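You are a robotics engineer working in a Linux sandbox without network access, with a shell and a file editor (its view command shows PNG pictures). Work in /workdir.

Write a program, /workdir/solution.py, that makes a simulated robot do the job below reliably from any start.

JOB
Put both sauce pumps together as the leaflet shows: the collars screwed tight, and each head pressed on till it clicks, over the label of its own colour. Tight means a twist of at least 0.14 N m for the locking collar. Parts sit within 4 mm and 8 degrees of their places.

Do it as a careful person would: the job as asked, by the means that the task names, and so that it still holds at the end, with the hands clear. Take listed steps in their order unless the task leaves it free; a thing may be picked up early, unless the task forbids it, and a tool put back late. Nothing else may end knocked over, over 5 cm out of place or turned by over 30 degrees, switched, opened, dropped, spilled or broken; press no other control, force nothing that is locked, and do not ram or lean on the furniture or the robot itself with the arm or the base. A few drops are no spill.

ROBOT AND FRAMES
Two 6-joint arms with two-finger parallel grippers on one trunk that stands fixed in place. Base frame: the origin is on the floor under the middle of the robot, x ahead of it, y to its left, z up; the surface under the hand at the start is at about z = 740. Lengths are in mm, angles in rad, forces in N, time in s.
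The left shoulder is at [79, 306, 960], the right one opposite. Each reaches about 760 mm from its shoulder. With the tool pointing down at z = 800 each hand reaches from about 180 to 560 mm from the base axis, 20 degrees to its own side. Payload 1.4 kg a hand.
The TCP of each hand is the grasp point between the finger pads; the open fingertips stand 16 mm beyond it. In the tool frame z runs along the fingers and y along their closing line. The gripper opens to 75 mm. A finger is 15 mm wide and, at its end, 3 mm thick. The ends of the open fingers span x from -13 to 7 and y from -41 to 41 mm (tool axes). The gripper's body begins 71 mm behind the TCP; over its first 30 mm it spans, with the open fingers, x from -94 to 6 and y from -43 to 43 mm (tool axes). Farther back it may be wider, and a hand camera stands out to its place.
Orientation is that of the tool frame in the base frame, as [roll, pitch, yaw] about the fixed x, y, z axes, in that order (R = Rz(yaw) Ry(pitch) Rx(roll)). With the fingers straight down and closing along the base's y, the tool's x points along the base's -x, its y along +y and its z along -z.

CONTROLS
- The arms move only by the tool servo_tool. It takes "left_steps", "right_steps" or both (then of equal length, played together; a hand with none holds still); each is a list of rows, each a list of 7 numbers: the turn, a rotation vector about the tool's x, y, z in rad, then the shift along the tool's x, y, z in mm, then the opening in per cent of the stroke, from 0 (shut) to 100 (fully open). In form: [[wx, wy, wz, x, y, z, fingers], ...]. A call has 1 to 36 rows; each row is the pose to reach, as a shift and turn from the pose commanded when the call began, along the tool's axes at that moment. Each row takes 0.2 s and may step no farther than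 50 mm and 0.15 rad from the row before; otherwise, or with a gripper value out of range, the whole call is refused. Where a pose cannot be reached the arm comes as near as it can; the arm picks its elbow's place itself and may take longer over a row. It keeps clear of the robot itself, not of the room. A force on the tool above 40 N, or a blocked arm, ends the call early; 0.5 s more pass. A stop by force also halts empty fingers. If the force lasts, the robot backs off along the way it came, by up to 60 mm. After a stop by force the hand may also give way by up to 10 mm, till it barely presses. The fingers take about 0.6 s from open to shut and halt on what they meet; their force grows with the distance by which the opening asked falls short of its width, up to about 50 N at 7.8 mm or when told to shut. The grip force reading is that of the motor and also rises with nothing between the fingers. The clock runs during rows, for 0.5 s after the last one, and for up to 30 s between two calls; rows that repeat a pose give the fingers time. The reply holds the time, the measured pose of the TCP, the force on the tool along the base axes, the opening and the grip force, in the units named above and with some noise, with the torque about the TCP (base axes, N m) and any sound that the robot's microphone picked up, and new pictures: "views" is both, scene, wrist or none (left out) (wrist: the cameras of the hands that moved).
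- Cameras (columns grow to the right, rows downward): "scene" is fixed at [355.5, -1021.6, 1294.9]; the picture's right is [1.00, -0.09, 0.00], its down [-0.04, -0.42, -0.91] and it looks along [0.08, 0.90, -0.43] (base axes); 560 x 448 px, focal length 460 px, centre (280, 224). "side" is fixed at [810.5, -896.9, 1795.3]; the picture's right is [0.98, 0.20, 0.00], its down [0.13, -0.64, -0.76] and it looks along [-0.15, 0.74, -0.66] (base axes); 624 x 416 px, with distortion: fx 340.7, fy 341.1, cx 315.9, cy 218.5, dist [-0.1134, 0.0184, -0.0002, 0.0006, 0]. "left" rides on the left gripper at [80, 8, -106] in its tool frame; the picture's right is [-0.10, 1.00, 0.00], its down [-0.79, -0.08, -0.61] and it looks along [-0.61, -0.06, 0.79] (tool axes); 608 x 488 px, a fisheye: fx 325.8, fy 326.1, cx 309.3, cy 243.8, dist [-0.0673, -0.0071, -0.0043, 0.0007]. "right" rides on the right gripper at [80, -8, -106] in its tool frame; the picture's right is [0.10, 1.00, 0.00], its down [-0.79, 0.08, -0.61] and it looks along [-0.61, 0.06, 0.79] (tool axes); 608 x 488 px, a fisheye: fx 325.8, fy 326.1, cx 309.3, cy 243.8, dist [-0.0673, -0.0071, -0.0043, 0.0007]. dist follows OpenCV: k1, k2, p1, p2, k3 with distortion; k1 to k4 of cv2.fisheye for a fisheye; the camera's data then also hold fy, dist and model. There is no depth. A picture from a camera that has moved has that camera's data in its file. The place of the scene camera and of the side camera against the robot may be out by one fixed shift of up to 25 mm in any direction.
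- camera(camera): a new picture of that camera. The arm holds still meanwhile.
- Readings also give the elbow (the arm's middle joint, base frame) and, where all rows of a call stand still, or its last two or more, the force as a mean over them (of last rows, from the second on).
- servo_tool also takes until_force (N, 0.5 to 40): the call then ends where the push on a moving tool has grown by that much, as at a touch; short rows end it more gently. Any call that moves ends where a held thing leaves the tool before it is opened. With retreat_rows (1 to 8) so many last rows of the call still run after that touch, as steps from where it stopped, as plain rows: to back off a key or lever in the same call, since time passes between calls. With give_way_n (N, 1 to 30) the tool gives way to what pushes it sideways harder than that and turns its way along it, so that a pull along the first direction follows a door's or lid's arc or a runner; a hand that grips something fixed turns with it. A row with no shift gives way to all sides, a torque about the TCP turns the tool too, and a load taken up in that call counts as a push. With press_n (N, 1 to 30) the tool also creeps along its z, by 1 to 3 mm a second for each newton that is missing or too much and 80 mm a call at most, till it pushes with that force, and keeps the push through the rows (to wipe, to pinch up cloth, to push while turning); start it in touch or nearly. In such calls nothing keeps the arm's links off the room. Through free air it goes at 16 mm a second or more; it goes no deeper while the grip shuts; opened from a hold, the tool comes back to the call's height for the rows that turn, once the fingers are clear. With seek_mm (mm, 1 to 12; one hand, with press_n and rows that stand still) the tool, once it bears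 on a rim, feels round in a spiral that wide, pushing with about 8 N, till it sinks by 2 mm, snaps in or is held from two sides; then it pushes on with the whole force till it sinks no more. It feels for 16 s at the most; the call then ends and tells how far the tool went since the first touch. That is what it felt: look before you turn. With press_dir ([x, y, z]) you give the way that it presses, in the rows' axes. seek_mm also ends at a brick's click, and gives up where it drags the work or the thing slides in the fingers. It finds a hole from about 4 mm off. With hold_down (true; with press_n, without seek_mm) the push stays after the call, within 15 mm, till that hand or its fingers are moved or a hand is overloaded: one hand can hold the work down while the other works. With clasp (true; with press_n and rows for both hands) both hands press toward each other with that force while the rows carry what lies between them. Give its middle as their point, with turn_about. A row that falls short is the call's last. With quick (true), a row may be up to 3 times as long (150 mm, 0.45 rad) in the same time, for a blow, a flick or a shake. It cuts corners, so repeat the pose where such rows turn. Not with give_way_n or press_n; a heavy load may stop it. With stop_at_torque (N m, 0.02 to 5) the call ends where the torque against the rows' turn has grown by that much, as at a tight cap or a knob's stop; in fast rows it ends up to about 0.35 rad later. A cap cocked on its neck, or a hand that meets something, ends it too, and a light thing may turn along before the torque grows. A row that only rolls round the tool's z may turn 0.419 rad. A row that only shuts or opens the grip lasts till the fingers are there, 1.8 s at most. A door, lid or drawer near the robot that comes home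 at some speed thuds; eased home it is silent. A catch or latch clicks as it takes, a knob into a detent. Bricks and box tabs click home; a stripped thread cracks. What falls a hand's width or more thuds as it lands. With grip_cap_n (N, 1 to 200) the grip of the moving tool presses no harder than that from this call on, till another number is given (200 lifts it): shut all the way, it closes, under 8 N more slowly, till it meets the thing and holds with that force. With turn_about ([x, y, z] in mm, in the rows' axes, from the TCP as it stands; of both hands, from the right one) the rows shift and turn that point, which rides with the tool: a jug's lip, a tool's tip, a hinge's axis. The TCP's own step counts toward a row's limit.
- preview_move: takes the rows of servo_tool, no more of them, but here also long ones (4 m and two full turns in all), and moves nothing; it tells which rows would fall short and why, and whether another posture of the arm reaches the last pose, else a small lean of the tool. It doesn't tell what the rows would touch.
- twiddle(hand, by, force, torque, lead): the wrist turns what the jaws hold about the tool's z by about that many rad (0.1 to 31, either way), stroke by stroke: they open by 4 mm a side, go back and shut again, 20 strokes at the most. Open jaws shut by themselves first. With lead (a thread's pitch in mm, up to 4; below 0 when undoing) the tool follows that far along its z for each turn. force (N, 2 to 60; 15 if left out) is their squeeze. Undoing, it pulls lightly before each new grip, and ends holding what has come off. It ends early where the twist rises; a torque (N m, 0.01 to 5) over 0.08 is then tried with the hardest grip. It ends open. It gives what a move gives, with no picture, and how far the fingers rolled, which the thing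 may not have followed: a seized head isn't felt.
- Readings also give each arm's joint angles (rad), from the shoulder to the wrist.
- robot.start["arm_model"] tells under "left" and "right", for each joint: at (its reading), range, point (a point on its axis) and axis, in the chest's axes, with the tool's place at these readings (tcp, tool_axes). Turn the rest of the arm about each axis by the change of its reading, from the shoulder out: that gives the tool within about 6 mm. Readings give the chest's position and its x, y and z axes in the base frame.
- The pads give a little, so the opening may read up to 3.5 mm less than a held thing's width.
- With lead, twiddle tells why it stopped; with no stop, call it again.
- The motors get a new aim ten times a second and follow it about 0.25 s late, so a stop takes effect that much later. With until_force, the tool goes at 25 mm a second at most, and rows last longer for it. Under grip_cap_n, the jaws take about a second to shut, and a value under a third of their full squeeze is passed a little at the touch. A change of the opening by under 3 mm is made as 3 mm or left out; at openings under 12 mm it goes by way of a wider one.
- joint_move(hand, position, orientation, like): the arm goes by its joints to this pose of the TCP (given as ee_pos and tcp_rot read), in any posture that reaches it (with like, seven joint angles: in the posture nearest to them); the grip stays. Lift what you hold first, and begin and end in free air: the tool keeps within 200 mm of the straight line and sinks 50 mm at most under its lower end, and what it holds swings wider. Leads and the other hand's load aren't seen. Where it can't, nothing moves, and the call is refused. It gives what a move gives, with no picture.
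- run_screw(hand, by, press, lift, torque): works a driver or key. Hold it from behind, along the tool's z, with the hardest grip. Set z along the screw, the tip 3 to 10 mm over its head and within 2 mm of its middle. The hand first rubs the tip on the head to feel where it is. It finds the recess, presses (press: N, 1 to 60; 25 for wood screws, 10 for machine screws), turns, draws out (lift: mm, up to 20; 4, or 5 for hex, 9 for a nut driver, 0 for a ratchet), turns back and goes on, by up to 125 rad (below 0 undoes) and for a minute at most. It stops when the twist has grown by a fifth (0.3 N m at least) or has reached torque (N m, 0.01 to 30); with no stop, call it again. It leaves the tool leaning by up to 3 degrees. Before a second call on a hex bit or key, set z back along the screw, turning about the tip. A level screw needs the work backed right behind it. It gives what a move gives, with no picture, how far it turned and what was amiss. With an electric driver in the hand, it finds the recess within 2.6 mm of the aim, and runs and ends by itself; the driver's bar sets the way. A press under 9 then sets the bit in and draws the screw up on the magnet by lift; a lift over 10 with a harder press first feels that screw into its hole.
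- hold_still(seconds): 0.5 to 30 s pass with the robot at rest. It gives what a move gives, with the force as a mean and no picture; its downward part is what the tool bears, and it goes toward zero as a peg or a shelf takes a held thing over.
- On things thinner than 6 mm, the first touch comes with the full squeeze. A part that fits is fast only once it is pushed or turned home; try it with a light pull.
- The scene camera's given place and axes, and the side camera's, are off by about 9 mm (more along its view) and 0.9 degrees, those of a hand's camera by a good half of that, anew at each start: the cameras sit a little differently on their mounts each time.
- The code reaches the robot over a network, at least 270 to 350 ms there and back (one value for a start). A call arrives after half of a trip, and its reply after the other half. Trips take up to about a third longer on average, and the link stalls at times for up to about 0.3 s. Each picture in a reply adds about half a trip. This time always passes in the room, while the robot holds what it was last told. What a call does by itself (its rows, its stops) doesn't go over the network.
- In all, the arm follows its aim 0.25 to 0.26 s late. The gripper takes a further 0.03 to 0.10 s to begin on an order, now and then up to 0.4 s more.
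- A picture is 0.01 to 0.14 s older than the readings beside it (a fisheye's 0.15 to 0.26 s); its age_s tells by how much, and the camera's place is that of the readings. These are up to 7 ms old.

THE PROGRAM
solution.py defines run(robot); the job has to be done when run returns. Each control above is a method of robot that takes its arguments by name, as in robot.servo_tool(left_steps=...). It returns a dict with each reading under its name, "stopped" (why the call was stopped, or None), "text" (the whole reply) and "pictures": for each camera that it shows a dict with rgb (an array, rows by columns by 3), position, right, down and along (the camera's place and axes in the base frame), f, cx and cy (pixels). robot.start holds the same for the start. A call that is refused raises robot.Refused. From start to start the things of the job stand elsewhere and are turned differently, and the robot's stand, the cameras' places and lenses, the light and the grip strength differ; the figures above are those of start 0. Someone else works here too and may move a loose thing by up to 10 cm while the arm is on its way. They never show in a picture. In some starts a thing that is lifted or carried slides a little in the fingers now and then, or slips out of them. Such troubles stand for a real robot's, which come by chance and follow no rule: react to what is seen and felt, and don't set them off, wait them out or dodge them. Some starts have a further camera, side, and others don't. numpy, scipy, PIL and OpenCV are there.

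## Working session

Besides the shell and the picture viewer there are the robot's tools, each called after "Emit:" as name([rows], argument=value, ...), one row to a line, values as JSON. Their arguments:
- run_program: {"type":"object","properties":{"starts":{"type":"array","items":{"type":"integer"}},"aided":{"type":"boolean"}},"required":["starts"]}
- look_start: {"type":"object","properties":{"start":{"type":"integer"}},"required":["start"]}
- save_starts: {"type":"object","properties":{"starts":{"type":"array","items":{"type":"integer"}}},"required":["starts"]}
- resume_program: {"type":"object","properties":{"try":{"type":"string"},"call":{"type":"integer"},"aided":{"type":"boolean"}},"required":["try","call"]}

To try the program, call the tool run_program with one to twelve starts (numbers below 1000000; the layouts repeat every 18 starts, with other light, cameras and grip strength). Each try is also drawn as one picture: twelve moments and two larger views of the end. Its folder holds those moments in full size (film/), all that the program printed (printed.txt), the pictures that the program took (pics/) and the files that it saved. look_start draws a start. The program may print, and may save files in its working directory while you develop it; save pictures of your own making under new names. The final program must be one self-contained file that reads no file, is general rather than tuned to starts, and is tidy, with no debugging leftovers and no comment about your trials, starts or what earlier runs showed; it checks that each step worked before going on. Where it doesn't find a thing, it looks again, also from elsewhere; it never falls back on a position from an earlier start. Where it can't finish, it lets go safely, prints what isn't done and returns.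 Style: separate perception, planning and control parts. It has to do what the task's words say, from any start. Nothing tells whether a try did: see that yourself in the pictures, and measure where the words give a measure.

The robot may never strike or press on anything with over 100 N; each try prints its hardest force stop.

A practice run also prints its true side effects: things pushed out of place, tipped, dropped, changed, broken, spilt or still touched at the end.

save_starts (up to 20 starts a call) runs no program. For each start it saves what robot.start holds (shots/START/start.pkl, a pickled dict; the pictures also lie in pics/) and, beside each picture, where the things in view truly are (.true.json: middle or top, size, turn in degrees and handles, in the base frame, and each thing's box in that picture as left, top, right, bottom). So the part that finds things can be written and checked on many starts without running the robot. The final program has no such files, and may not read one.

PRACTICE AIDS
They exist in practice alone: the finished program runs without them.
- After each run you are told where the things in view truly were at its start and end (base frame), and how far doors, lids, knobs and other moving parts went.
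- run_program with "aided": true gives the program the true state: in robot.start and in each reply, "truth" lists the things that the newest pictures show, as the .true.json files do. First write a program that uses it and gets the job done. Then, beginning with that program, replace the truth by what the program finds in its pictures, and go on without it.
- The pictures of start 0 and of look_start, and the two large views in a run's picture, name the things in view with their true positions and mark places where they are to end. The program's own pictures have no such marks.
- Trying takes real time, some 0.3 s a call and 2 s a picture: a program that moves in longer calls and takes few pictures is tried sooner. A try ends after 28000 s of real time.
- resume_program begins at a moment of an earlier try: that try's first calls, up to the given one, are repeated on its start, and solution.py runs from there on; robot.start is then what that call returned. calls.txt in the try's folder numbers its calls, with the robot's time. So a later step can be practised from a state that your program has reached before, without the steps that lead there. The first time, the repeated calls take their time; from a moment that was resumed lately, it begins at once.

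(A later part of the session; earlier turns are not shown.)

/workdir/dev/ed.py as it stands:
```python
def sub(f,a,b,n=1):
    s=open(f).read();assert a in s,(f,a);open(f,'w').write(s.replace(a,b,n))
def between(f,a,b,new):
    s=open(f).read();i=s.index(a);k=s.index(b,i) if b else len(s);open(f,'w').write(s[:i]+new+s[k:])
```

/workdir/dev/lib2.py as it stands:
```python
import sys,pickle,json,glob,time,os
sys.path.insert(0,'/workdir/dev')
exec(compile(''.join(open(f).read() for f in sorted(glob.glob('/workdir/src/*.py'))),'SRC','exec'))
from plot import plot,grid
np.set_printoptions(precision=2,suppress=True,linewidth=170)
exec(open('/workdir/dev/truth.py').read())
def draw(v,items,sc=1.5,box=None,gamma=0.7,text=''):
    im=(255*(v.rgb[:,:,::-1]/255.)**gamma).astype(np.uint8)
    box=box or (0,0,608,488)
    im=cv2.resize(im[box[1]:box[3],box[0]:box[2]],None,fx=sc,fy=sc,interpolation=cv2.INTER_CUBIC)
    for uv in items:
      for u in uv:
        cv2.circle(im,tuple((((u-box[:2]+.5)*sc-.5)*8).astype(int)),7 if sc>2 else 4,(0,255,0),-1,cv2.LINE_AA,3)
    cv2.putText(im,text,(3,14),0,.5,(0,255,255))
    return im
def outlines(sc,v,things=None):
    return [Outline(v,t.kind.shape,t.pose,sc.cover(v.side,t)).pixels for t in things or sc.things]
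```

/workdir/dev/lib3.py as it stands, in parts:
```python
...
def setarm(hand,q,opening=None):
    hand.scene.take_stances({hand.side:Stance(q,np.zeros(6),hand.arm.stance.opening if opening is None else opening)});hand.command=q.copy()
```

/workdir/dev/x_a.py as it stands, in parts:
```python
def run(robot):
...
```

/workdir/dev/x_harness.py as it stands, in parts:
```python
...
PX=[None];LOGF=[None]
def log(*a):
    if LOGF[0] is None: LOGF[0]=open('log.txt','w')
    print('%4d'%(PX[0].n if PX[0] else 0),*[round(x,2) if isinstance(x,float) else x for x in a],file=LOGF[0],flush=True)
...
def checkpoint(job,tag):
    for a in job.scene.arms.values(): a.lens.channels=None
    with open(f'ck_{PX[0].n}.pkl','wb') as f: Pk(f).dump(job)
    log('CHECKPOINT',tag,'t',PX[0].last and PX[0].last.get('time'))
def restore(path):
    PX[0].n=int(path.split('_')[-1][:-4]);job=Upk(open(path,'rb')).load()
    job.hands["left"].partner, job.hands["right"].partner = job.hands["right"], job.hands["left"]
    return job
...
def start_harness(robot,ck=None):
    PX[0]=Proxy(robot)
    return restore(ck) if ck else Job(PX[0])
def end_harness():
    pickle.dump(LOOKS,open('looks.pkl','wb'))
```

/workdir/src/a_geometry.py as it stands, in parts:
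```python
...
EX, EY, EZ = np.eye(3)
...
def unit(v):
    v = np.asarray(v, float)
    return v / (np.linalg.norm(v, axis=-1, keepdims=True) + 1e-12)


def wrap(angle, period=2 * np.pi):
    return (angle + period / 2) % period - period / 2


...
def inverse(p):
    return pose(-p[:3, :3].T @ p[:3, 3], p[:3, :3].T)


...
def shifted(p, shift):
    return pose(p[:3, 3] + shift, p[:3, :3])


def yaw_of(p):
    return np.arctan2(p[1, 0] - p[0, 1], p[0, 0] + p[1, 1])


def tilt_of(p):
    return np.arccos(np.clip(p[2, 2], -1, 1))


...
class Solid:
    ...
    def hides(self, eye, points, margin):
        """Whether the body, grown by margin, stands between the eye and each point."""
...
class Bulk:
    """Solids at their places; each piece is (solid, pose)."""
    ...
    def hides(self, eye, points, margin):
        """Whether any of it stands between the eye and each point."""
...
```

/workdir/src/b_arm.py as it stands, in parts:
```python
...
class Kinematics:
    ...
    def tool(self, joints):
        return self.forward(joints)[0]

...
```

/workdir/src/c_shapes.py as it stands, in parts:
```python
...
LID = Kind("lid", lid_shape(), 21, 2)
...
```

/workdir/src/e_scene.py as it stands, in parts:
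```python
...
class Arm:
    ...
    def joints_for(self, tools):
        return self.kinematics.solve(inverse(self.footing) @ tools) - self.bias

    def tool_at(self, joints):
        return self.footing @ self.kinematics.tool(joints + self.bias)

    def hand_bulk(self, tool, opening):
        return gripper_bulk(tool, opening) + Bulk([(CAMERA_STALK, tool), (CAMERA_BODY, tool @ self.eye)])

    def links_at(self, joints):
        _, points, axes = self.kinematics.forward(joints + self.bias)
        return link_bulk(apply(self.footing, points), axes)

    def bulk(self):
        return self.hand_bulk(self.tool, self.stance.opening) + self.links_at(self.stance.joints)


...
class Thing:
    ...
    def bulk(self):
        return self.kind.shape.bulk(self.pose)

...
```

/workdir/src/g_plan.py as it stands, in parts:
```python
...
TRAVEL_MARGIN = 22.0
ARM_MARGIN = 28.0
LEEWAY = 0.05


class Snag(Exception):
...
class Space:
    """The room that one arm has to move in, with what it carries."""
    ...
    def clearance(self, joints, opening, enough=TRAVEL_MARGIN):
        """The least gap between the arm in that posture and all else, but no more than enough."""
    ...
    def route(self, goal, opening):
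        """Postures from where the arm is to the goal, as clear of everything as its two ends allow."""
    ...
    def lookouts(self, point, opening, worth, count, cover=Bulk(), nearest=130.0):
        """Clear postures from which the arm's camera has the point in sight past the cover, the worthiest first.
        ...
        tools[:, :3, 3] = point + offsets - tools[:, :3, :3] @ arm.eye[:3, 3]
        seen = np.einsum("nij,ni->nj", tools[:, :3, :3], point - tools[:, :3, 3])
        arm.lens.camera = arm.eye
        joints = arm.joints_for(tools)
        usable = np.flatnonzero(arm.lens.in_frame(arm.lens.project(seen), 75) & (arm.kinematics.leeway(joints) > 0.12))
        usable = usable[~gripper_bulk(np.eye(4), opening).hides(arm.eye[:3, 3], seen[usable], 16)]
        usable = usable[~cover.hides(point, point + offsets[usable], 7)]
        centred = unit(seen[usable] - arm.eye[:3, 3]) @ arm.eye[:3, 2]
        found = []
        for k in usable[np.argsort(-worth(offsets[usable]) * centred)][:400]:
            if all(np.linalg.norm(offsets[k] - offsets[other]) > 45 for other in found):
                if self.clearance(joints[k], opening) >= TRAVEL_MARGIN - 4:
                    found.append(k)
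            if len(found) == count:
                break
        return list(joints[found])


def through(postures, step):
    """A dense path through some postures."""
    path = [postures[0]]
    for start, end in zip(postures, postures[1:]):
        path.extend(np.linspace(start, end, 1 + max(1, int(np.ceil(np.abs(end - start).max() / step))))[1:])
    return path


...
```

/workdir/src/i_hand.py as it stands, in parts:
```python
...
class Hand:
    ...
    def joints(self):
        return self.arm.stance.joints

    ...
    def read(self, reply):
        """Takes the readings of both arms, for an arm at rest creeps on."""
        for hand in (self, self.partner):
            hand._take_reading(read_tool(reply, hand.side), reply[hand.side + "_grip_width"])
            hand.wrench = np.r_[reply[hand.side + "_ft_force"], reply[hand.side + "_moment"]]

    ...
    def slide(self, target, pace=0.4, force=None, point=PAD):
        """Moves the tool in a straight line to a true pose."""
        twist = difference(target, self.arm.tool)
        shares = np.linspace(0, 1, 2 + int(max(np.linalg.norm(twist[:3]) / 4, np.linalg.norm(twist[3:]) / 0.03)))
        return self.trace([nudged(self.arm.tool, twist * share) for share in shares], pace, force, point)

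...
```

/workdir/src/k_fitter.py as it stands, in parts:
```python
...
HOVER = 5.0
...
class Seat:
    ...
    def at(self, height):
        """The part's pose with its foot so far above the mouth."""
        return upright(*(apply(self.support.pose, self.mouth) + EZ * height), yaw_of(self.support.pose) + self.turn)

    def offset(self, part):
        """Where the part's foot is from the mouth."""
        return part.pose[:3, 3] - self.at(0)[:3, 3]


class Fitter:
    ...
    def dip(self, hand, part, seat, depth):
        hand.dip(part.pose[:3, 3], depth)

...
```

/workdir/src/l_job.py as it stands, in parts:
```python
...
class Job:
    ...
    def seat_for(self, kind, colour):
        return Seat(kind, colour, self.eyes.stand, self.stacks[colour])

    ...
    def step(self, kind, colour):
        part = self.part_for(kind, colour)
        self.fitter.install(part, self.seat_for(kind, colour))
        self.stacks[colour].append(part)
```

```bash
cd /workdir && cat src/j_eyes.py src/k_fitter.py src/l_job.py dev/x_harness.py dev/x_a.py dev/build.sh dev/ed.py
```

```text
# ======================================================================
# Control: looking
# ======================================================================

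PARTS = {HEADS["yellow"]: 1, HEADS["red"]: 1, JAR: 2, LID: 2, BARREL: 2, COLLAR: 2, PISTON: 2, SPRING: 2}
SURE_FIT = 0.44
FRESH = spread(2.0, 0.3, 0.004, 0.04)


class Eyes:
    """Takes the hand cameras to where they are needed and keeps the scene up to date."""

    def __init__(self, scene, hands):
        self.scene, self.hands = scene, hands
        self.stand = None

    def look(self, hand, *focus):
        """Learns from a new picture, the things in focus last; gives the view and the fits."""
        view = hand.picture()
        eye = view.camera[:3, 3]
        near = [thing for thing in self.scene.things if thing not in focus and not thing.holder
                and np.linalg.norm(thing.middle - eye) < (550 if thing is self.stand else 420)]
        return view, self.scene.study(view, near + list(focus), focus)

    def survey(self):
        """Finds the stand, the trays, the cloth and all parts."""
        views = []
        for hand in self.hands.values():
            hand.travel(parked(hand.arm))
        for hand in self.hands.values():
            for joints in survey_postures(hand.arm):
                hand.travel(joints)
                views.append(hand.picture())
            hand.travel(parked(hand.arm))
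        self.stand = learn_layout(self.scene, views)
        if self.stand is None or len(trays_of(self.scene)) < 2:
            raise Snag("the stand and the two trays were not all found")
        self.scene.clutter = FloorPlan(views).cloth()
        spots = np.vstack([apply(tray.pose, [(x, y, 70) for x in (-110, 0, 110) for y in (-120, 0, 120)])
                           for tray in trays_of(self.scene)])
        for enough in (1.0, 2.0, 3.0):
            self.fill_in(views, spots, enough, 5)
            plan = FloorPlan(views)
            for kind, count in PARTS.items():
                missing = count - sum(thing.kind is kind for thing in self.scene.things)
                for place, quality in find_parts(self.scene, plan, kind, missing)[:missing] if missing else ():
                    if quality > SURE_FIT:
                        self.scene.add(kind, place, FRESH)
            if len(self.scene.things) == 3 + sum(PARTS.values()):
                break
        review(self.scene, views)

    def fill_in(self, views, points, enough, most):
        """Adds views of the points that the views so far show worst, till all are shown well enough."""
        points = np.array(points)
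        for _ in range(most):
            shown = sight_of(views, points)
            if not len(points) or shown.min() >= enough:
                break
            point, points = points[shown.argmin()], np.delete(points, shown.argmin(), 0)
            earlier = unit(np.array([view.camera[:3, 3] - point for view in views] + [-EZ]))
            hand = min((hand for hand in self.hands.values() if not hand.load),
                       key=lambda hand: np.linalg.norm(hand.kinematics.base - point))
            space = Space(self.scene, hand.arm, floor=TABLE + 135)
            for joints in space.lookouts(point, hand.opening, lambda offsets: worth_of_sight(1.3 * offsets)
                                         * (1.3 - (unit(offsets) @ earlier.T).max(1)), 1, nearest=200):
                hand.travel(joints)
                views.append(self.look(hand)[0])

    def watch(self, worker, point, subjects, reserved):
        """Brings the other hand's camera to where it sees a point from the side of the working hand's."""
        hand = worker.partner
        own = unit(((worker.arm.tool @ worker.arm.eye)[:3, 3] - point) * (1, 1, 0))

        def worth(offsets):
            level, distance = unit(offsets * (1, 1, 0)), np.linalg.norm(offsets, axis=1)
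            return (1.3 - (level @ own) ** 2) / distance * np.exp(-((offsets[:, 2] / distance - 0.4) / 0.55) ** 2)

        cover = worker.arm.bulk() + Bulk(piece for thing in self.scene.things if thing not in subjects
                                         for piece in thing.bulk().pieces)
        for joints in Space(self.scene, hand.arm, reserved=reserved).lookouts(point, hand.opening, worth, 4, cover):
            try:
                hand.travel(joints)
                return hand
            except NoRoute:
                continue
        return None


# ======================================================================
# Control: taking parts and putting them in
# ======================================================================

HOVER = 5.0
UNTOUCHED = spread(0.1, 0.1, 0.002, 0.002)
TOUCHED = spread(0.5, 0.7, 0.01, 0.01)


def aim_weights(kind):
    """How many mm of miss at the mouth each part of a twist counts for."""
    return np.diag([1, 1, 0.3, 14, 14, 80 / kind.folds if kind.folds else 3])


# How a part goes in: into which of the parts before it, through a mouth how high on that one, how deep, from how far
# above it is brought, with which pushes in turn, how far short still counts as home, and how loose its support is.
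Fitting = namedtuple("Fitting", "support mouth depth clear forces short wobble")
FIRM, SHAKY = spread(0.2, 0.2, 0.003, 0.006), spread(0.3, 1.0, 0.015, 0.001)
FITTINGS = {JAR: Fitting(None, 50, 44, 16, (3, 6), 2.5, FIRM), LID: Fitting(JAR, 105, 6, 16, (6, 12), 1.3, 0 * FIRM),
            BARREL: Fitting(LID, 14, 80, 16, (4, 8), 2.0, FIRM), SPRING: Fitting(BARREL, 110, 36, 16, (0, 2), 10, FIRM),
            PISTON: Fitting(BARREL, 110, 44, 16, (2, 6, 10), 2.0, FIRM), COLLAR: Fitting(PISTON, 75, 31, 29, (3, 6), 2.5, SHAKY),
            **{kind: Fitting(PISTON, 88, 11, 16, (8, 16, 25), 1.5, SHAKY) for kind in HEADS.values()}}


class Seat:
    """Where a part goes: down through the mouth of its support."""

    def __init__(self, kind, colour, stand, stack):
        self.fitting, self.stack = FITTINGS[kind], list(stack)
        self.support = next((part for part in stack if part.kind is self.fitting.support), stand)
        self.mouth = np.array([BAY_X[colour] * (self.support is stand), 0, self.fitting.mouth])
        self.depth, self.turn = self.fitting.depth, 0.0

    def at(self, height):
        """The part's pose with its foot so far above the mouth."""
        return upright(*(apply(self.support.pose, self.mouth) + EZ * height), yaw_of(self.support.pose) + self.turn)

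    def offset(self, part):
        """Where the part's foot is from the mouth."""
        return part.pose[:3, 3] - self.at(0)[:3, 3]


class Fitter:
    """Picks parts up and sets them into their seats, by eye."""

    def __init__(self, scene, hands, eyes):
        self.scene, self.hands, self.eyes = scene, hands, eyes

    def pick_up(self, part, leg):
        hand, lift = self.hands[leg.arm.side], lift_for(part.kind)

        def target(height):
            return shifted(part.pose @ leg.grip, EZ * height)

        hand.opening = min(leg.hold.width + SPARE_OPENING, FULL_OPENING)
        hand.partner.withdraw()
        above = hand.arm.joints_for(target(lift))
        hand.travel(Space(self.scene, hand.arm).raised(above, max(TABLE + 150 - target(lift)[2, 3], 30)))
        self.eyes.look(hand, part)
        hand.travel(hand.arm.joints_for(target(lift)))
        self.eyes.look(hand, part)
        hand.settle(target(lift), PAD, 2.0, np.diag([1, 1, 0.3, 35, 35, 35]))
        hand.slide(target(0))
        self.eyes.look(hand, part)
        hand.settle(target(0), PAD, 1.3)
        self.grip(hand, part, leg.hold)
        hand.slide(shifted(hand.arm.tool, EZ * 25))
        self.scene.loosen(part, spread(0.5, 0.5, 0.01, 0.01))
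        self.eyes.look(hand, part)

    def grip(self, hand, part, hold):
        """Shuts the fingers on a part, which the pads then centre and square."""
        hand.set_opening(0, grip_cap_n=hold.force)
        if not -5 < hand.arm.stance.opening - hold.width < 2.5:
            raise Snag(f"the fingers did not close on the {part.kind.name}")
        self.scene.hand_over(part, hand.arm)
        self.scene.loosen(part, part.give(0.5, 2.0, 0.5, 0.05, 0.02, 0.05))
        centre = part.place[:3, :3] @ (EZ * (hold.height + 5))
        self.scene.insist(part, np.r_[EY, np.cross(centre, EY)], -(part.place[:3, 3] + centre)[1], 0.3)
        for axis in part.place[:3, :3].T:
            if abs(axis[1]) < 0.3 and (len(hold.azimuths) == 2 or axis @ part.place[:3, 2] > 0.9):
                self.scene.insist(part, np.r_[0, 0, 0, np.cross(axis, EY)], -axis[1], 0.012)

    def measure(self, hand, watcher, part, seat, touched=False):
        """Looks at the part and its seat with both cameras."""
        self.scene.loosen(part, TOUCHED if touched else UNTOUCHED)
        if touched and seat.stack:
            self.scene.jostle(seat.stack, seat.stack[0].pose[:3, 3], spread(0.7, 0.05, 0.004, 0.012))
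            self.scene.loosen(seat.support, seat.fitting.wobble)
        for eye in filter(None, (watcher, hand)):
            self.eyes.look(eye, seat.support, part)

    def take_aim(self, hand, part, seat, within):
        """Puts the part on the shoulder's arc through the mouth, a little over it."""
        arc = hand.arc(part.pose[:3, 3])
        along_arc = np.eye(6) - np.outer(arc * (1, 1, 0, 1, 1, 1), np.eye(6)[2])
        target = nudged(seat.at(0), arc * HOVER) @ inverse(part.place)
        hand.settle(target, part.place[:3, 3], within, aim_weights(part.kind) @ along_arc)

    def lower(self, hand, part, seat, height, force=None):
        return hand.slide(seat.at(height) @ inverse(part.place), 0.25, force, part.place[:3, 3])

    def dip(self, hand, part, seat, depth):
        hand.dip(part.pose[:3, 3], depth)

    def bring(self, hand, part, seat):
        """Carries a part to just above its seat; gives the hand that watches it there, if any can."""
        hand.travel(hand.arm.joints_for(seat.at(seat.fitting.clear) @ inverse(part.place)))
        seated = seat.at(-seat.depth) @ inverse(part.place)
        reserved = hand.arm.hand_bulk(seated, hand.arm.stance.opening) + hand.arm.links_at(hand.arm.joints_for(seated))
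        watcher = self.eyes.watch(hand, seat.at(5)[:3, 3], (part, seat.support, *seat.stack), reserved)
        self.measure(hand, watcher, part, seat, True)
        return watcher

    def enter(self, hand, watcher, part, seat):
        """Gets the part's foot into the mouth."""
        for _ in range(5):
            self.take_aim(hand, part, seat, 2.0)
            self.measure(hand, watcher, part, seat)
            self.take_aim(hand, part, seat, 0.6)
            self.dip(hand, part, seat, seat.offset(part)[2] + 8)
            reached = seat.offset(part)[2]
            self.measure(hand, watcher, part, seat, True)
            if max(reached, seat.offset(part)[2]) < -2.8:
                return
            self.dip(hand, part, seat, seat.offset(part)[2] - HOVER)
        raise Snag(f"the {part.kind.name} does not go in")

    def push_home(self, hand, watcher, part, seat):
        """Takes a part that has entered down to its seat, harder each time that it falls short."""
        if seat.depth > 20:
            self.lower(hand, part, seat, 12 - seat.depth, 0)
            self.measure(hand, watcher, part, seat, True)
        for force in seat.fitting.forces:
            self.lower(hand, part, seat, -seat.depth, (0, force))
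            self.measure(hand, watcher, part, seat, True)
            if seat.offset(part)[2] < seat.fitting.short - seat.depth:
                return
        raise Snag(f"the {part.kind.name} does not go home")

    def let_go(self, hand, part, hold):
        hand.relax()
        self.scene.hand_over(part, None)
        hand.set_opening(hold.width + RELEASE_OPENING)
        hand.slide(shifted(hand.arm.tool, EZ * lift_for(part.kind)))
        self.scene.loosen(part, spread(1.0, 1.5, 0.015, 0.02))

    def set_in(self, part, seat):
        leg, _ = plan_leg(self.scene, part, seat.at(-seat.depth), seat.depth + seat.fitting.clear, seat.stack)
        hand = self.hands[leg.arm.side]
        seat.turn += yaw_of(leg.goal) - yaw_of(seat.at(0))
        self.pick_up(part, leg)
        watcher = self.bring(hand, part, seat)
        self.enter(hand, watcher, part, seat)
        return hand, watcher, leg

    def install(self, part, seat):
        hand, watcher, leg = self.set_in(part, seat)
        self.push_home(hand, watcher, part, seat)
        self.let_go(hand, part, leg.hold)
        if part.kind is SPRING:
            self.scene.put(part, seat.at(-104), spread(0.5, 0.5, 0.001, 0.001))
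        self.measure(hand, watcher, part, seat, True)
        if watcher:
            watcher.withdraw()


# ======================================================================
# The job
# ======================================================================

class Job:
    def __init__(self, robot):
        self.scene = Scene(robot.start)
        self.hands = {side: Hand(robot, self.scene, side) for side in SIDES}
        self.hands["left"].partner, self.hands["right"].partner = self.hands["right"], self.hands["left"]
        self.eyes = Eyes(self.scene, self.hands)
        self.fitter = Fitter(self.scene, self.hands, self.eyes)
        self.stacks = {colour: [] for colour in BAY_X}

    def seat_for(self, kind, colour):
        return Seat(kind, colour, self.eyes.stand, self.stacks[colour])

    def part_for(self, kind, colour):
        """Of the loose parts of a kind, the one on this bay's side."""
        fitted = [part for stack in self.stacks.values() for part in stack]
        loose = [thing for thing in self.scene.things if thing.kind is kind and thing not in fitted]
        if not loose:
            raise Snag(f"no {kind.name} was found")
        sideways = self.eyes.stand.pose[1, 0] * BAY_X[colour]
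        return max(loose, key=lambda part: part.pose[1, 3] * sideways)

    def step(self, kind, colour):
        part = self.part_for(kind, colour)
        self.fitter.install(part, self.seat_for(kind, colour))
        self.stacks[colour].append(part)

# ---------------- dev harness ----------------
import pickle, io, os, time, traceback, glob
np.set_printoptions(precision=2,suppress=True,linewidth=200)
ALLK={k.name:k for k in (STAND,*TRAYS.values(),JAR,LID,BARREL,SPRING,PISTON,COLLAR,*HEADS.values())}
class Proxy:
    def __init__(s,robot,n=0): s.robot=robot;s.n=n;s.start=robot.start;s.Refused=robot.Refused;s.last=None;s.truth={}
    def __getattr__(s,name):
        f=getattr(s.robot,name)
        def g(**k):
            try: r=f(**k)
            except s.Refused as e:
                log('REFUSED',name,e);raise
            s.n+=1;s.last=r if 'time' in r else s.last
            extra=[l for l in r['text'].split('\n') if not l.startswith(('time','left_','right_','chest','camera','picture'))and l.strip() and 'joints allow' not in l]
            if name!='camera' and (r['stopped'] or extra): log('   !',name,r['stopped'],extra)
            if 'truth' in r and name=='camera': s.truth=r['truth']
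            return r
        return g
PX=[None];LOGF=[None]
def log(*a):
    if LOGF[0] is None: LOGF[0]=open('log.txt','w')
    print('%4d'%(PX[0].n if PX[0] else 0),*[round(x,2) if isinstance(x,float) else x for x in a],file=LOGF[0],flush=True)
class Pk(pickle.Pickler):
    def persistent_id(s,o):
        if isinstance(o,Proxy): return ('robot',0)
        if isinstance(o,Kind): return ('kind',o.name)
        if isinstance(o,type) and globals().get(o.__name__) is o and o.__module__==Scene.__module__: return ('cls',o.__name__)
class Upk(pickle.Unpickler):
    def persistent_load(s,p): return PX[0] if p[0]=='robot' else ALLK[p[1]] if p[0]=='kind' else globals()[p[1]]
def checkpoint(job,tag):
    for a in job.scene.arms.values(): a.lens.channels=None
    with open(f'ck_{PX[0].n}.pkl','wb') as f: Pk(f).dump(job)
    log('CHECKPOINT',tag,'t',PX[0].last and PX[0].last.get('time'))
def restore(path):
    PX[0].n=int(path.split('_')[-1][:-4]);job=Upk(open(path,'rb')).load()
    job.hands["left"].partner, job.hands["right"].partner = job.hands["right"], job.hands["left"]
    return job
def wrapm(cls,name,after=None,before=None):
    f=getattr(cls,name)
    def g(self,*a,**k):
        if before: before(self,*a,**k)
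        r=f(self,*a,**k)
        if after: after(self,r,*a,**k)
        return r
    setattr(cls,name,g)
LOOKS=[]
def after_look(self,r,hand,*focus):
    v,F=r
    log('  look',hand.side[0],' '.join('%s%s:%.2f/%d'%('*' if t in focus else '',t.kind.name.replace(' ','')[:7],f.quality,f.extent) for t,f in F.items() if t in focus or f.extent>25 and f.quality<.5))
    LOOKS.append(dict(n=PX[0].n,side=v.side,camera=v.camera,lens=(v.focal,v.centre,v.distortion),things=[(t.kind.name,t.pose,t in focus,t.lost,t.holder and t.holder.side) for t in self.scene.things],
        tools={s:(a.tool,a.stance.opening) for s,a in self.scene.arms.items()}))
wrapm(Eyes,'look',after_look)
def rel(part,seat):
    d=difference(part.pose,seat.at(0));return 'off %s rot %s'%(d[:3].round(1),np.degrees(d[3:]).round(1))
def fz(hand): return 'F %s M %s'%(hand.wrench[:3].round(1),hand.wrench[3:].round(2))
wrapm(Fitter,'measure',lambda s,r,hand,w,part,seat,*a,**k:log(' measured',rel(part,seat),'sd',np.sqrt(np.diag(s.scene.doubt_between(part,seat.support,part.pose[:3,3]))).round(2),'supp z %.1f tilt %.1f'%(seat.support.pose[2,3],np.degrees(tilt_of(seat.support.pose)))))
wrapm(Fitter,'take_aim',lambda s,r,hand,part,seat,h,*a,**k:log(' aimed',rel(part,seat),'at mouth',(seat.offset(part)-hand.arc(part.pose[:3,3])[:3]*seat.offset(part)[2])[:2]))
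wrapm(Fitter,'dip',lambda s,r,hand,part,seat,h,*a,**k:log(' dipped',h,rel(part,seat),'at mouth',(seat.offset(part)-hand.arc(part.pose[:3,3])[:3]*seat.offset(part)[2])[:2],fz(hand)))
wrapm(Fitter,'lower',lambda s,r,hand,part,seat,h,*a,**k:log(' lowered',h,a,rel(part,seat),fz(hand)))
wrapm(Fitter,'grip',lambda s,r,hand,part,hold:log(' gripped',hand.arm.stance.opening,PX[0].last[hand.side+'_grasp_force'],'place',part.place[:3,3].round(1),fz(hand)))
wrapm(Fitter,'pick_up',before=lambda s,part,leg:log('PICK',part.kind.name,leg.arm.side,'at',part.pose[:3,3].round(),'pitch %.0f cost %.1f h %.0f'%(-np.degrees(np.arcsin(leg.grip[2,0])),leg.cost,leg.hold.height)))
def log_loosen(s,t,c):
    if np.array_equal(c,t.slack()): log('   SHIFTED',t.kind.name)
wrapm(Scene,'loosen',before=log_loosen)
def start_harness(robot,ck=None):
    PX[0]=Proxy(robot)
    return restore(ck) if ck else Job(PX[0])
def end_harness():
    pickle.dump(LOOKS,open('looks.pkl','wb'))
def run(robot):
    job=start_harness(robot,'/workdir/runs/013_start0/ck_95.pkl')
    try:
        for kind in (LID,BARREL,SPRING,PISTON):
            for c in ('yellow','red'):
                job.step(kind,c);checkpoint(job,kind.name+c)
        part=job.part_for(COLLAR,'yellow');seat=job.seat_for(COLLAR,'yellow')
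        hand,watcher,leg=job.fitter.set_in(part,seat);job.tmp=(part,seat,hand,watcher,leg);checkpoint(job,'collar entered')
        job.fitter.push_home(hand,watcher,part,seat);checkpoint(job,'collar down')
    except Exception:
        log(traceback.format_exc());checkpoint(job,'fail')
    end_harness()
#!/bin/bash
# usage: build.sh [extra files appended]
cd /workdir; cat src/*.py "$@" > solution.py; python -c "import ast;ast.parse(open('solution.py').read())" && wc -l solution.py
def sub(f,a,b,n=1):
    s=open(f).read();assert a in s,(f,a);open(f,'w').write(s.replace(a,b,n))
def between(f,a,b,new):
    s=open(f).read();i=s.index(a);k=s.index(b,i) if b else len(s);open(f,'w').write(s[:i]+new+s[k:])
```

```bash
cd /workdir && head -80 runs/019_start0/log.txt | cut -c1-220; ls runs/019_start0 runs/019_start0/pics | head -50; cat dev/vw.py dev/t29.py dev/lib3.py
```

```text
  95 PICK lid left at [350. 399. 744.] pitch -0 cost 0.7 h 7
  98   look l *lid:0.79/136
 100   look l *lid:0.81/200
 103   look l *lid:0.83/209
 104  gripped 57.5 24.1 place [-0.7  0.  21.5] F [-0.1  1.2  4. ] M [ 0.03 -0.1   0.02]
 106   look l *lid:0.83/188
 108   look l *jar:0.56/31 *lid:0.61/188
 108  measured off [-1.1 -0.6 12.8] rot [0.7 0.5 0.4] sd [0.47 0.45 0.71] supp z 746.6 tilt 0.5
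 109  aimed off [-0.5 -1.1  3.6] rot [-0.6 -0.   0.2] at mouth [-1.01 -0.19]
 110   look l *jar:0.53/33 *lid:0.60/188
 110  measured off [-0.6 -1.5  4. ] rot [-0.7 -0.   0.1] sd [0.35 0.38 0.62] supp z 746.6 tilt 0.6
 115  aimed off [ 0.6 -1.2  5.3] rot [-0.6 -0.5  0. ] at mouth [-0.17  0.1 ]
 116  dipped 13.34 off [-0.4  0.  -0.7] rot [0.1 0.  0. ] at mouth [-0.31 -0.16] F [-1.1  3.6  3.4] M [-0.16 -0.02 -0.02]
 117   look l *jar:0.82/19 *lid:0.61/187
 117  measured off [-0.7 -0.6 -0.5] rot [-0.2  0.1 -0.1] sd [0.44 0.45 0.67] supp z 746.6 tilt 0.7
 118  dipped -5.52 off [-0.4  1.1 -0.7] rot [-0.4  0.   0.1] at mouth [-0.27  0.93] F [ 0.3 -0.4 -1.9] M [-0.02 -0.01  0.01]
 118  aimed off [-0.4  1.1 -0.7] rot [-0.4  0.   0.1] at mouth [-0.27  0.93]
 119   look l *jar:0.84/19 *lid:0.60/188
 119  measured off [-0.6 -0.8 -0.4] rot [-0.4  0.  -0. ] sd [0.36 0.38 0.6 ] supp z 746.6 tilt 0.7
 124  aimed off [ 0.5 -1.6  4.6] rot [-0.8 -0.3 -0.1] at mouth [-0.11 -0.48]
 125  dipped 12.61 off [ 0.8  0.3 -0.9] rot [-0.1  0.2  0.1] at mouth [0.96 0.08] F [-0.1 -0.1  3.7] M [-0.12 -0.02  0.02]
 126   look l *jar:0.83/18 *lid:0.62/187
 126  measured off [ 0.8 -1.  -0.5] rot [-0.3  0.4  0.2] sd [0.46 0.45 0.66] supp z 746.6 tilt 0.7
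 127  dipped -5.49 off [ 0.9 -0.3  1. ] rot [-0.5  0.1  0.2] at mouth [ 0.76 -0.05] F [ 2.  -1.2 -1. ] M [ 0.01 -0.01  0.03]
 127  aimed off [ 0.9 -0.3  1. ] rot [-0.5  0.1  0.2] at mouth [ 0.76 -0.05]
 128   look l *jar:0.84/19 *lid:0.61/188
 128  measured off [ 1.2 -1.7  1.2] rot [-0.7  0.1  0.1] sd [0.36 0.37 0.59] supp z 746.6 tilt 0.6
 130  aimed off [ 0.7 -1.3  5.9] rot [-0.5 -0.6 -0.2] at mouth [-0.13  0.13]
 131  dipped 13.86 off [ 0.9 -0.4 -0.8] rot [ 0.2 -0.1 -0.1] at mouth [ 1.03 -0.61] F [-1.9  4.2  2.4] M [-0.2  -0.05 -0.01]
 132   look l *jar:0.60/40 *lid:0.62/187
 132  measured off [-0.5 -4.1  0.1] rot [ 0.1  0.2 -0.7] sd [0.35 0.4  0.65] supp z 746.6 tilt 0.3
 133  dipped -4.87 off [ 0.1 -4.4  0.8] rot [-0.3  0.  -0.6] at mouth [ 0.02 -4.21] F [ 0.   0.4 -2.1] M [-0.01  0.02 -0.01]
 134  aimed off [ 0.5 -1.5  3.9] rot [-0.5 -0.1  0.2] at mouth [-0.05 -0.56]
 135   look l *jar:0.54/40 *lid:0.60/188
 135  measured off [ 1.1 -2.9  4.2] rot [-0.6 -0.1  0.2] sd [0.29 0.34 0.58] supp z 746.5 tilt 0.2
 140  aimed off [ 0.7 -1.2  6.5] rot [-1.  -0.5 -0.1] at mouth [-0.2   0.33]
 141  dipped 14.55 off [-0.2  0.8 -0.8] rot [-0.1  0.3 -0. ] at mouth [-0.08  0.57] F [-1.1  1.7  3.8] M [-0.18  0.    0.02]
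 142    SHIFTED jar
 142   look l *jar:0.89/23 *lid:0.65/187
 142  measured off [ 1.   0.1 -2.2] rot [-0.5  0.3  0.1] sd [0.44 0.54 1.54] supp z 748.4 tilt 0.7
 143  dipped -7.19 off [ 1.3  1.  -1.5] rot [-0.7  0.1  0.2] at mouth [1.5  0.61] F [ 0.7  0.  -2.3] M [-0.01 -0.01  0.01]
 144  aimed off [ 1.7 -0.7  4.7] rot [-0.6 -0.5 -0.1] at mouth [1.07 0.45]
 145   look l *jar:0.55/40 *lid:0.59/188
 145  measured off [ 1.8 -2.7  4.2] rot [-0.7 -0.5 -0.1] sd [0.36 0.43 1.27] supp z 749.4 tilt 0.7
 147  aimed off [ 1.2 -1.4  5.7] rot [-0.8 -0.4  0.1] at mouth [ 0.41 -0.09]
 148  dipped 13.7 off [-0.6 -0.2 -2.6] rot [0.4 0.2 0. ] at mouth [-0.24 -0.85] F [-1.   2.1  2.2] M [-0.11  0.01  0.01]
 149   look l *jar:0.81/26 *lid:0.66/186
 149  measured off [-0.5 -1.5 -3.3] rot [0.1 0.4 0. ] sd [0.4  0.45 1.21] supp z 749.9 tilt 0.7
 150  dipped -8.29 off [-0.1 -0.9  0.2] rot [-0.4  0.1  0.1] at mouth [-0.17 -0.81] F [ 1.   0.1 -1.5] M [-0.01 -0.04 -0.02]
 150 Traceback (most recent call last):
  File "solution.py", line 2126, in run
    job.step(kind,c);checkpoint(job,kind.name+c)
    ~~~~~~~~^^^^^^^^
  File "solution.py", line 2049, in step
    self.fitter.install(part, self.seat_for(kind, colour))
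    ~~~~~~~~~~~~~~~~~~~^^^^^^^^^^^^^^^^^^^^^^^^^^^^^^^^^^^
  File "solution.py", line 2012, in install
    hand, watcher, leg = self.set_in(part, seat)
                         ~~~~~~~~~~~^^^^^^^^^^^^
  File "solution.py", line 2008, in set_in
    self.enter(hand, watcher, part, seat)
    ~~~~~~~~~~^^^^^^^^^^^^^^^^^^^^^^^^^^^
  File "solution.py", line 1981, in enter
    raise Snag(f"the {part.kind.name} does not go in")
<run_path>.Snag: the lid does not go in

 150 CHECKPOINT fail t 309.5
runs/019_start0:
calls.txt
ck_150.pkl
film
film.png
log.txt
looks.pkl
pics
printed.txt
solution.py

runs/019_start0/pics:
122_right.json
122_right.png
125_left.json
125_left.png
128_left.json
128_left.png
131_left.json
131_left.png
134_left.json
134_left.png
137_left.json
137_left.png
140_left.json
140_left.png
148_left.json
148_left.png
150_left.json
150_left.png
158_left.json
158_left.png
160_left.json
160_left.png
165_left.json
165_left.png
168_left.json
168_left.png
176_left.json
176_left.png
180_left.json
180_left.png
184_left.json
184_left.png
# usage: vw.py run n1,n2,.. [half-size] [scale] [overlay 0/1] [cols]
exec(open('/workdir/dev/lib2.py').read())
ALLK={k.name:k for k in (STAND,*TRAYS.values(),JAR,LID,BARREL,SPRING,PISTON,COLLAR,*HEADS.values())}
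def load_looks(run):
    d=glob.glob(f'/workdir/runs/{run}*')[0];L=pickle.load(open(d+'/looks.pkl','rb'))
    pics=sorted(glob.glob(d+'/pics/*.png'),key=lambda f:int(os.path.basename(f).split('_')[0]))
    if 'k' in L[0]:
        for l in L: l['file']=pics[l['k']]
    else:
        for l,p in zip(L,pics[-len(L):]): l['file']=p
    return {l['n']:l for l in L}
def view_of(l):
    f,c,dist=l['lens']
    v=View(dict(rgb=cv2.imread(l['file'])[:,:,::-1],f=f[0],fy=f[1],cx=c[0],cy=c[1],dist=dist,position=l['camera'][:3,3],right=l['camera'][:3,0],down=l['camera'][:3,1],along=l['camera'][:3,2]),l['side'],None)
    return v
def cover_of(l,but):
    return Bulk([pc for i,(n,p,fo,lost,h) in enumerate(l['things']) if i!=but and not lost for pc in ALLK[n].shape.bulk(p).pieces]+[pc for t,o in l['tools'].values() for pc in gripper_bulk(t,o).pieces])
def show(l,half=90,sc=2.5,overlay=1):
    v=view_of(l);fo=[(n,p) for n,p,f,_,h in l['things'] if f]
    held=[(n,p) for n,p,f,_,h in l['things'] if h]
    items=[Outline(v,ALLK[n].shape,p,cover_of(l,i)).pixels for i,(n,p,f,lost,h) in enumerate(l['things']) if not lost] if overlay else []
    box=None
    if half and fo:
        n,p=(held or fo)[-1];u=v.project(apply(p,EZ*(8 if held else ALLK[n].height*float(os.environ.get("ZF",.6)))));u=np.clip(u,(half,half*.8),(608-half,488-half*.8)).astype(int)
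        box=(u[0]-half,u[1]-int(half*.8),u[0]+half,u[1]+int(half*.8))
    return draw(v,items,sc,box,0.7,'%d %s'%(l['n'],l['side']))
if __name__=='__main__':
    a=sys.argv;L=load_looks(a[1]);half=int(a[3]) if len(a)>3 else 90;sc=float(a[4]) if len(a)>4 else 2.5
    ov=[int(c) for c in a[5]] if len(a)>5 else [1]
    cv2.imwrite('/workdir/v/a.jpg',grid([show(L[int(n)],half,sc,o) for n in a[2].split(',') for o in ov],int(a[6]) if len(a)>6 else 2),[1,88])
exec(open('/workdir/dev/lib3.py').read())
job=restore('/workdir/runs/016_start0/ck_433.pkl');sc=job.scene
for h in job.hands.values(): setarm(h,parked(h.arm))
part=job.part_for(SPRING,'red');seat=job.seat_for(SPRING,'red')
leg,_=plan_leg(sc,part,seat.at(-seat.depth),seat.depth+16,seat.stack);hand=job.hands[leg.arm.side]
seat.turn+=yaw_of(leg.goal)-yaw_of(seat.at(0))
setarm(hand,hand.arm.joints_for(part.pose@leg.grip),17);sc.hand_over(part,hand.arm)
setarm(hand,hand.arm.joints_for(seat.at(16)@inverse(part.place)))
seated = seat.at(-seat.depth) @ inverse(part.place)
reserved = hand.arm.hand_bulk(seated, hand.arm.stance.opening) + hand.arm.links_at(hand.arm.joints_for(seated))
point=seat.at(5)[:3,3];w=hand.partner
cover = hand.arm.bulk() + reserved + Bulk(piece for thing in sc.things if thing not in (part,*seat.stack) for piece in thing.bulk().pieces)
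eyes=point+200*unit(np.random.default_rng(0).normal(size=(2000,3)));eyes=eyes[eyes[:,2]>point[2]+20]
print('hidden share',cover.hides(point,eyes,7).mean(), [ (n,b.hides(point,eyes,7).mean()) for n,b in (('arm',hand.arm.bulk()),('res',reserved))])
exec(open('/workdir/dev/lib2.py').read())
exec(open('/workdir/dev/x_harness.py').read())
LOGF[0]=sys.stdout
class Dummy: start=None;Refused=Exception
PX[0]=Proxy(Dummy)
def setarm(hand,q,opening=None):
    hand.scene.take_stances({hand.side:Stance(q,np.zeros(6),hand.arm.stance.opening if opening is None else opening)});hand.command=q.copy()
```

```bash
cd /workdir && export OMP_NUM_THREADS=1 OPENBLAS_NUM_THREADS=1 && python dev/vw.py 019 108,117,132,142 170 1.6 1 2; cat > dev/t30.py <<'EOF'
exec(open('/workdir/dev/lib3.py').read())
job=restore('/workdir/runs/019_start0/ck_150.pkl');sc=job.scene
hand=job.hands['left'];part=hand.load;seat=job.seat_for(LID,'yellow')
seat.turn=round(wrap(yaw_of(part.pose)-yaw_of(seat.at(0)))/np.pi)*np.pi
print(seat.at(0)[:3,3],hand.arm.tool[:3,3],job.hands['right'].arm.tool[:3,3])
setarm(hand,hand.arm.joints_for(seat.at(16)@inverse(part.place)))
seated = seat.at(-seat.depth) @ inverse(part.place)
reserved = hand.arm.hand_bulk(seated, hand.arm.stance.opening) + hand.arm.links_at(hand.arm.joints_for(seated))
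point=seat.at(5)[:3,3];w=hand.partner
cover = hand.arm.bulk() + Bulk(piece for thing in sc.things if thing not in (part,seat.support,*seat.stack) for piece in thing.bulk().pieces)
eyes=point+200*unit(np.random.default_rng(0).normal(size=(2000,3)));eyes=eyes[eyes[:,2]>point[2]+20]
print('hidden share',cover.hides(point,eyes,7).mean(), [ (n,b.hides(point,eyes,7).mean()) for n,b in (('arm',hand.arm.bulk()),('res',reserved))])
own = unit(((hand.arm.tool @ hand.arm.eye)[:3, 3] - point) * (1, 1, 0))
def worth(offsets):
    level, distance = unit(offsets * (1, 1, 0)), np.linalg.norm(offsets, axis=1)
    return (1.3 - (level @ own) ** 2) / distance * np.exp(-((offsets[:, 2] / distance - 0.4) / 0.55) ** 2)
sp=Space(sc,w.arm,reserved=reserved)
t=time.time();L=sp.lookouts(point,75,worth,4,cover);print(len(L),time.time()-t)
for q in L:
    print(q,(w.arm.tool_at(q)@w.arm.eye)[:3,3]-point)
    try: Space(sc,w.arm).route(q,75);print('route ok')
    except NoRoute as e: print(e)
EOF
python dev/t30.py
```

```text
[305.65 -17.79 854.94] [305.65 -18.39 877.18] [ 307.68 -397.93 1010.11]
hidden share 0.4444444444444444 [('arm', np.float64(0.4444444444444444)), ('res', np.float64(0.6567656765676567))]
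0 1.680051326751709
```

View /workdir/v/a.jpg

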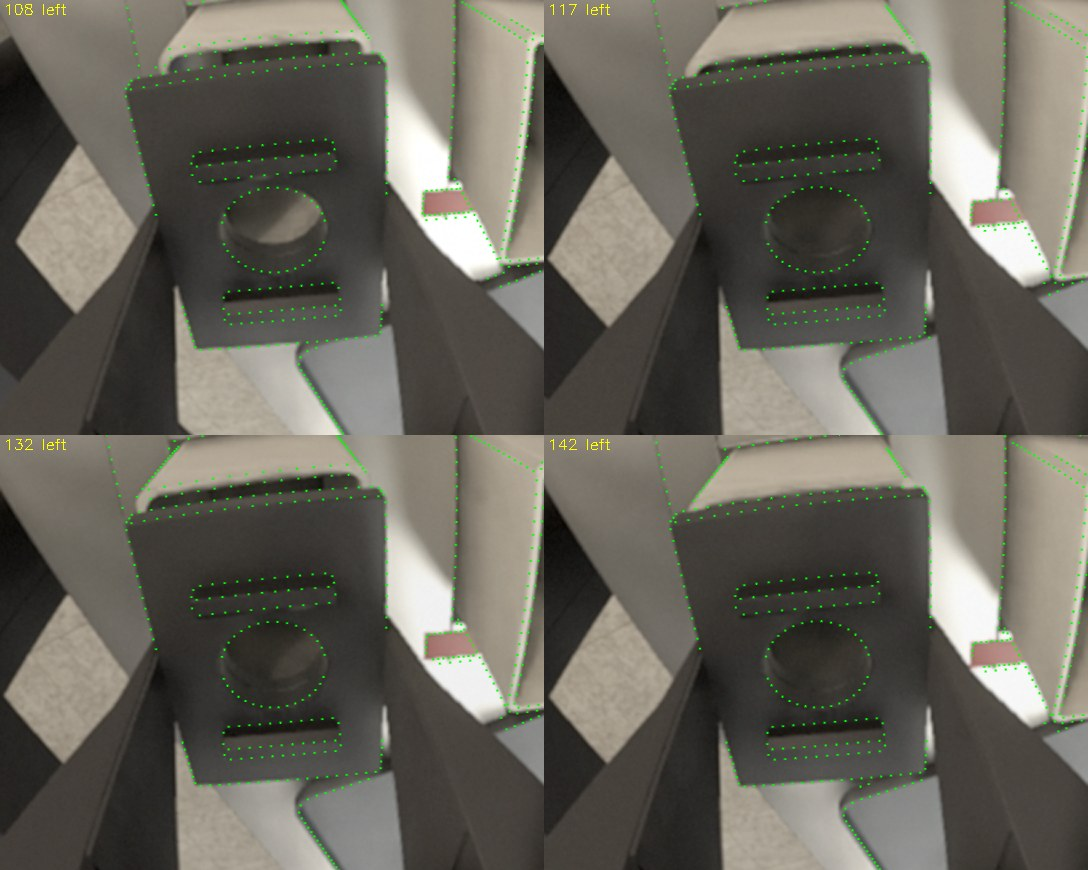

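```bash
cd /workdir && export OMP_NUM_THREADS=1 OPENBLAS_NUM_THREADS=1 && python - <<'EOF'
exec(open('dev/ed.py').read())
between('src/g_plan.py','        found = []\n        for k in usable[np.argsort','\n\ndef through','''        left, found = usable[np.argsort(-worth(offsets[usable]) * centred)], []
        for _ in range(600):
            if not len(left) or len(found) == count:
                break
            shortfall = TRAVEL_MARGIN - 4 - self.clearance(joints[left[0]], opening)
            if shortfall <= 0:
                found.append(joints[left[0]])
                left = left[np.linalg.norm(offsets[left] - offsets[left[0]], axis=1) > 45]
            else:
                moves = np.einsum("nij,kj->nki", tools[left, :3] - tools[left[0], :3], HAND_EXTREMES)
                left = left[np.linalg.norm(moves, axis=2).max(1) > 15 + shortfall]
        return found
''')
sub('src/g_plan.py','LEEWAY = 0.05\n','LEEWAY = 0.05\nHAND_EXTREMES = np.array([(0, 40, 16, 1), (0, -40, 16, 1), (80, 0, -106, 1), (-44, 0, -205, 1)])\n')
EOF
dev/build.sh dev/x_harness.py dev/x_a.py; head -c 600 dev/lib2.py; python dev/t30.py; tail -5 runs/016_start0/calls.txt; head -3 runs/016_start0/calls.txt; cat shots/0/pics/*left.true.json | head -c 1500
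```

```text
2137 solution.py
import sys,pickle,json,glob,time,os
sys.path.insert(0,'/workdir/dev')
exec(compile(''.join(open(f).read() for f in sorted(glob.glob('/workdir/src/*.py'))),'SRC','exec'))
from plot import plot,grid
np.set_printoptions(precision=2,suppress=True,linewidth=170)
exec(open('/workdir/dev/truth.py').read())
def draw(v,items,sc=1.5,box=None,gamma=0.7,text=''):
    im=(255*(v.rgb[:,:,::-1]/255.)**gamma).astype(np.uint8)
    box=box or (0,0,608,488)
    im=cv2.resize(im[box[1]:box[3],box[0]:box[2]],None,fx=sc,fy=sc,interpolation=cv2.INTER_CUBIC)
    for uv in items:
      for u in uv:
        cv2.circle([305.65 -17.79 854.94] [305.65 -18.39 877.18] [ 307.68 -397.93 1010.11]
hidden share 0.4444444444444444 [('arm', np.float64(0.4444444444444444)), ('res', np.float64(0.6567656765676567))]
4 0.6685869693756104
[ 0.15  0.93  0.81  1.4   0.83 -1.  ] [ 181.59 -266.09   84.4 ]
route ok
[ 0.12  0.65  1.35  1.04  0.71 -0.92] [ 135.72 -267.68   68.33]
route ok
[ 0.17  0.79  1.34  1.24  0.97 -0.73] [  83.83 -274.73   60.05]
route ok
[ 1.54 -1.08  2.56  1.03  2.1   1.81] [-301.4  -146.96  145.21]
the right arm has no clear route
561 904.7 s camera
562 906.1 s servo_tool
563 908.1 s servo_tool
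564 910.7 s servo_tool
565 911.0 s camera
1 2.1 s servo_tool
2 5.0 s servo_tool
3 7.0 s servo_tool
{"time_s": 0.0, "things": [{"name": "sauce pump stand", "centre": [361.0, -27.0, 765.0], "size": [210.0, 130.0, 50.0], "yaw": -18.0, "tilt": 0, "foot_top_z": [740.0, 790.0], "box": [3, 98, 111, 266]}, {"name": "sauce jar", "centre": [498.0, 384.0, 796.0], "size": [58.0, 86.0, 105.0], "yaw": -98.0, "tilt": 0, "foot_top_z": [744.0, 849.0], "box": [293, 226, 354, 339]}, {"name": "jar lid", "centre": [350.0, 403.0, 754.0], "size": [58.0, 86.0, 21.0], "yaw": -98.0, "tilt": 0, "foot_top_z": [744.0, 765.0], "box": [305, 107, 373, 190]}, {"name": "pump barrel", "centre": [502.0, 300.0, 799.0], "size": [36.0, 36.0, 110.0], "yaw": -98.0, "tilt": 0, "foot_top_z": [744.0, 854.0], "box": [232, 255, 270, 328]}, {"name": "pump spring", "centre": [453.0, 233.0, 774.0], "size": [18.0, 18.0, 60.0], "yaw": -98.0, "tilt": 0, "foot_top_z": [744.0, 804.0], "box": [186, 228, 211, 263]}, {"name": "pump piston", "centre": [408.0, 313.0, 788.0], "size": [19.0, 19.0, 88.0], "yaw": -98.0, "tilt": 0, "foot_top_z": [744.0, 832.0], "box": [241, 192, 266, 245]}, {"name": "sauce jar", "centre": [506.0, -378.0, 796.0], "size": [58.0, 86.0, 105.0], "yaw": 88.0, "tilt": 0, "foot_top_z": [744.0, 849.0], "box": [-17, 245, 25, 307]}, {"name": "jar lid", "centre": [336.0, -351.0, 754.0], "size": [58.0, 86.0, 21.0], "yaw": 16.0, "tilt": 0, "foot_top_z": [744.0, 765.0], "box": [-21, 180, 0, 221]}, {"name": "pump barrel", "centre": [299.0, -495.0, 795.0], "size": [36.0, 36.0, 110.0], "yaw": 175.0, "tilt": 0, "foot_top
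```

```bash
cd /workdir && export OMP_NUM_THREADS=1 OPENBLAS_NUM_THREADS=1 && python - <<'EOF'
exec(open('dev/ed.py').read())
sub('src/k_fitter.py',"            self.dip(hand, part, seat, seat.offset(part)[2] - HOVER)\n","            hand.slide(shifted(hand.arm.tool, EZ * (HOVER + 7 - seat.offset(part)[2])))\n")
sub('dev/x_harness.py',"def fz(hand)","""def tru(part):
    c=[t for t in (PX[0].truth['things'] if isinstance(PX[0].truth,dict) else PX[0].truth) if part.kind.name.split()[-1] in t['name'] and 'centre' in t] if PX[0].truth else []
    if not c: return ''
    t=min(c,key=lambda t:np.linalg.norm(t['centre']-part.middle));return '%s %s y%.0f t%.0f'%(part.kind.name[:3],np.array(t['centre']).round().astype(int),t['yaw'],t['tilt'])
def fz(hand)""")
sub('dev/x_harness.py',"np.degrees(tilt_of(seat.support.pose)))))","np.degrees(tilt_of(seat.support.pose))),'|',tru(part),tru(seat.support)))")
open('dev/x_a.py','w').write('''def run(robot):
    job=start_harness(robot,'/workdir/runs/013_start0/ck_95.pkl')
    try:
        for kind in (LID,):
            for c in ('yellow','red'):
                job.step(kind,c);checkpoint(job,kind.name+c)
    except Exception:
        log(traceback.format_exc());checkpoint(job,'fail')
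    end_harness()
''')
EOF
dev/build.sh dev/x_harness.py dev/x_a.py
```

```text
2138 solution.py
```

Emit:
resume_program(try="013_start0", call=95, aided=true)

```text
start 0: the program ran to its end; ended at 339 s after 73 calls; force stops 0; side effects: pumps lid mustard is still touched; picture: runs/020_start0/film.png
truly, at the start (base frame, mm): sauce pump stand middle [361.0, -27.0, 765.0], turned -18.0 degrees; sauce jar middle [498.0, 384.0, 796.0], turned -98.0 degrees; jar lid middle [350.0, 403.0, 754.0], turned -98.0 degrees; pump barrel middle [502.0, 300.0, 799.0], turned -98.0 degrees; pump spring middle [453.0, 233.0, 774.0], turned -98.0 degrees; pump piston middle [408.0, 313.0, 788.0], turned -98.0 degrees; sauce jar middle [506.0, -378.0, 796.0], turned 88.0 degrees; jar lid middle [336.0, -351.0, 754.0], turned 16.0 degrees; pump barrel middle [299.0, -495.0, 795.0], turned 175.0 degrees; pump spring middle [463.0, -240.0, 774.0], turned -90.0 degrees; pump piston middle [408.0, -313.0, 788.0], turned -90.0 degrees; locking collar middle [364.0, 250.0, 752.0], turned -8.0 degrees; yellow pump head middle [384.0, -502.0, 754.0], turned 60.0 degrees; locking collar middle [373.0, -245.0, 752.0], turned 0.0 degrees; red pump head middle [295.0, 310.0, 758.0], turned -98.0 degrees; left sauce pump tray middle [405.0, 326.0, 749.0], turned -98.0 degrees
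truly, at the end (base frame, mm): sauce pump stand middle [361.0, -27.0, 765.0], turned -18.0 degrees; sauce jar middle [312.0, -12.0, 798.0], turned 162.0 degrees; jar lid middle [314.0, -14.0, 873.0], turned 163.0 degrees; pump barrel middle [502.0, 300.0, 799.0], turned -98.0 degrees; pump spring middle [453.0, 233.0, 774.0], turned -98.0 degrees; pump piston middle [408.0, 313.0, 788.0], turned -98.0 degrees; sauce jar middle [411.0, -44.0, 798.0], turned 162.0 degrees; jar lid middle [336.0, -351.0, 754.0], turned 16.0 degrees; pump barrel middle [299.0, -495.0, 795.0], turned 175.0 degrees; pump spring middle [463.0, -240.0, 774.0], turned -90.0 degrees; pump piston middle [408.0, -313.0, 788.0], turned -90.0 degrees; locking collar middle [364.0, 250.0, 752.0], turned -8.0 degrees; yellow pump head middle [384.0, -502.0, 754.0], turned 60.0 degrees; locking collar middle [373.0, -245.0, 752.0], turned 0.0 degrees; red pump head middle [295.0, 310.0, 758.0], turned -98.0 degrees; right sauce pump tray middle [403.0, -325.0, 749.0], turned -90.0 degrees
```

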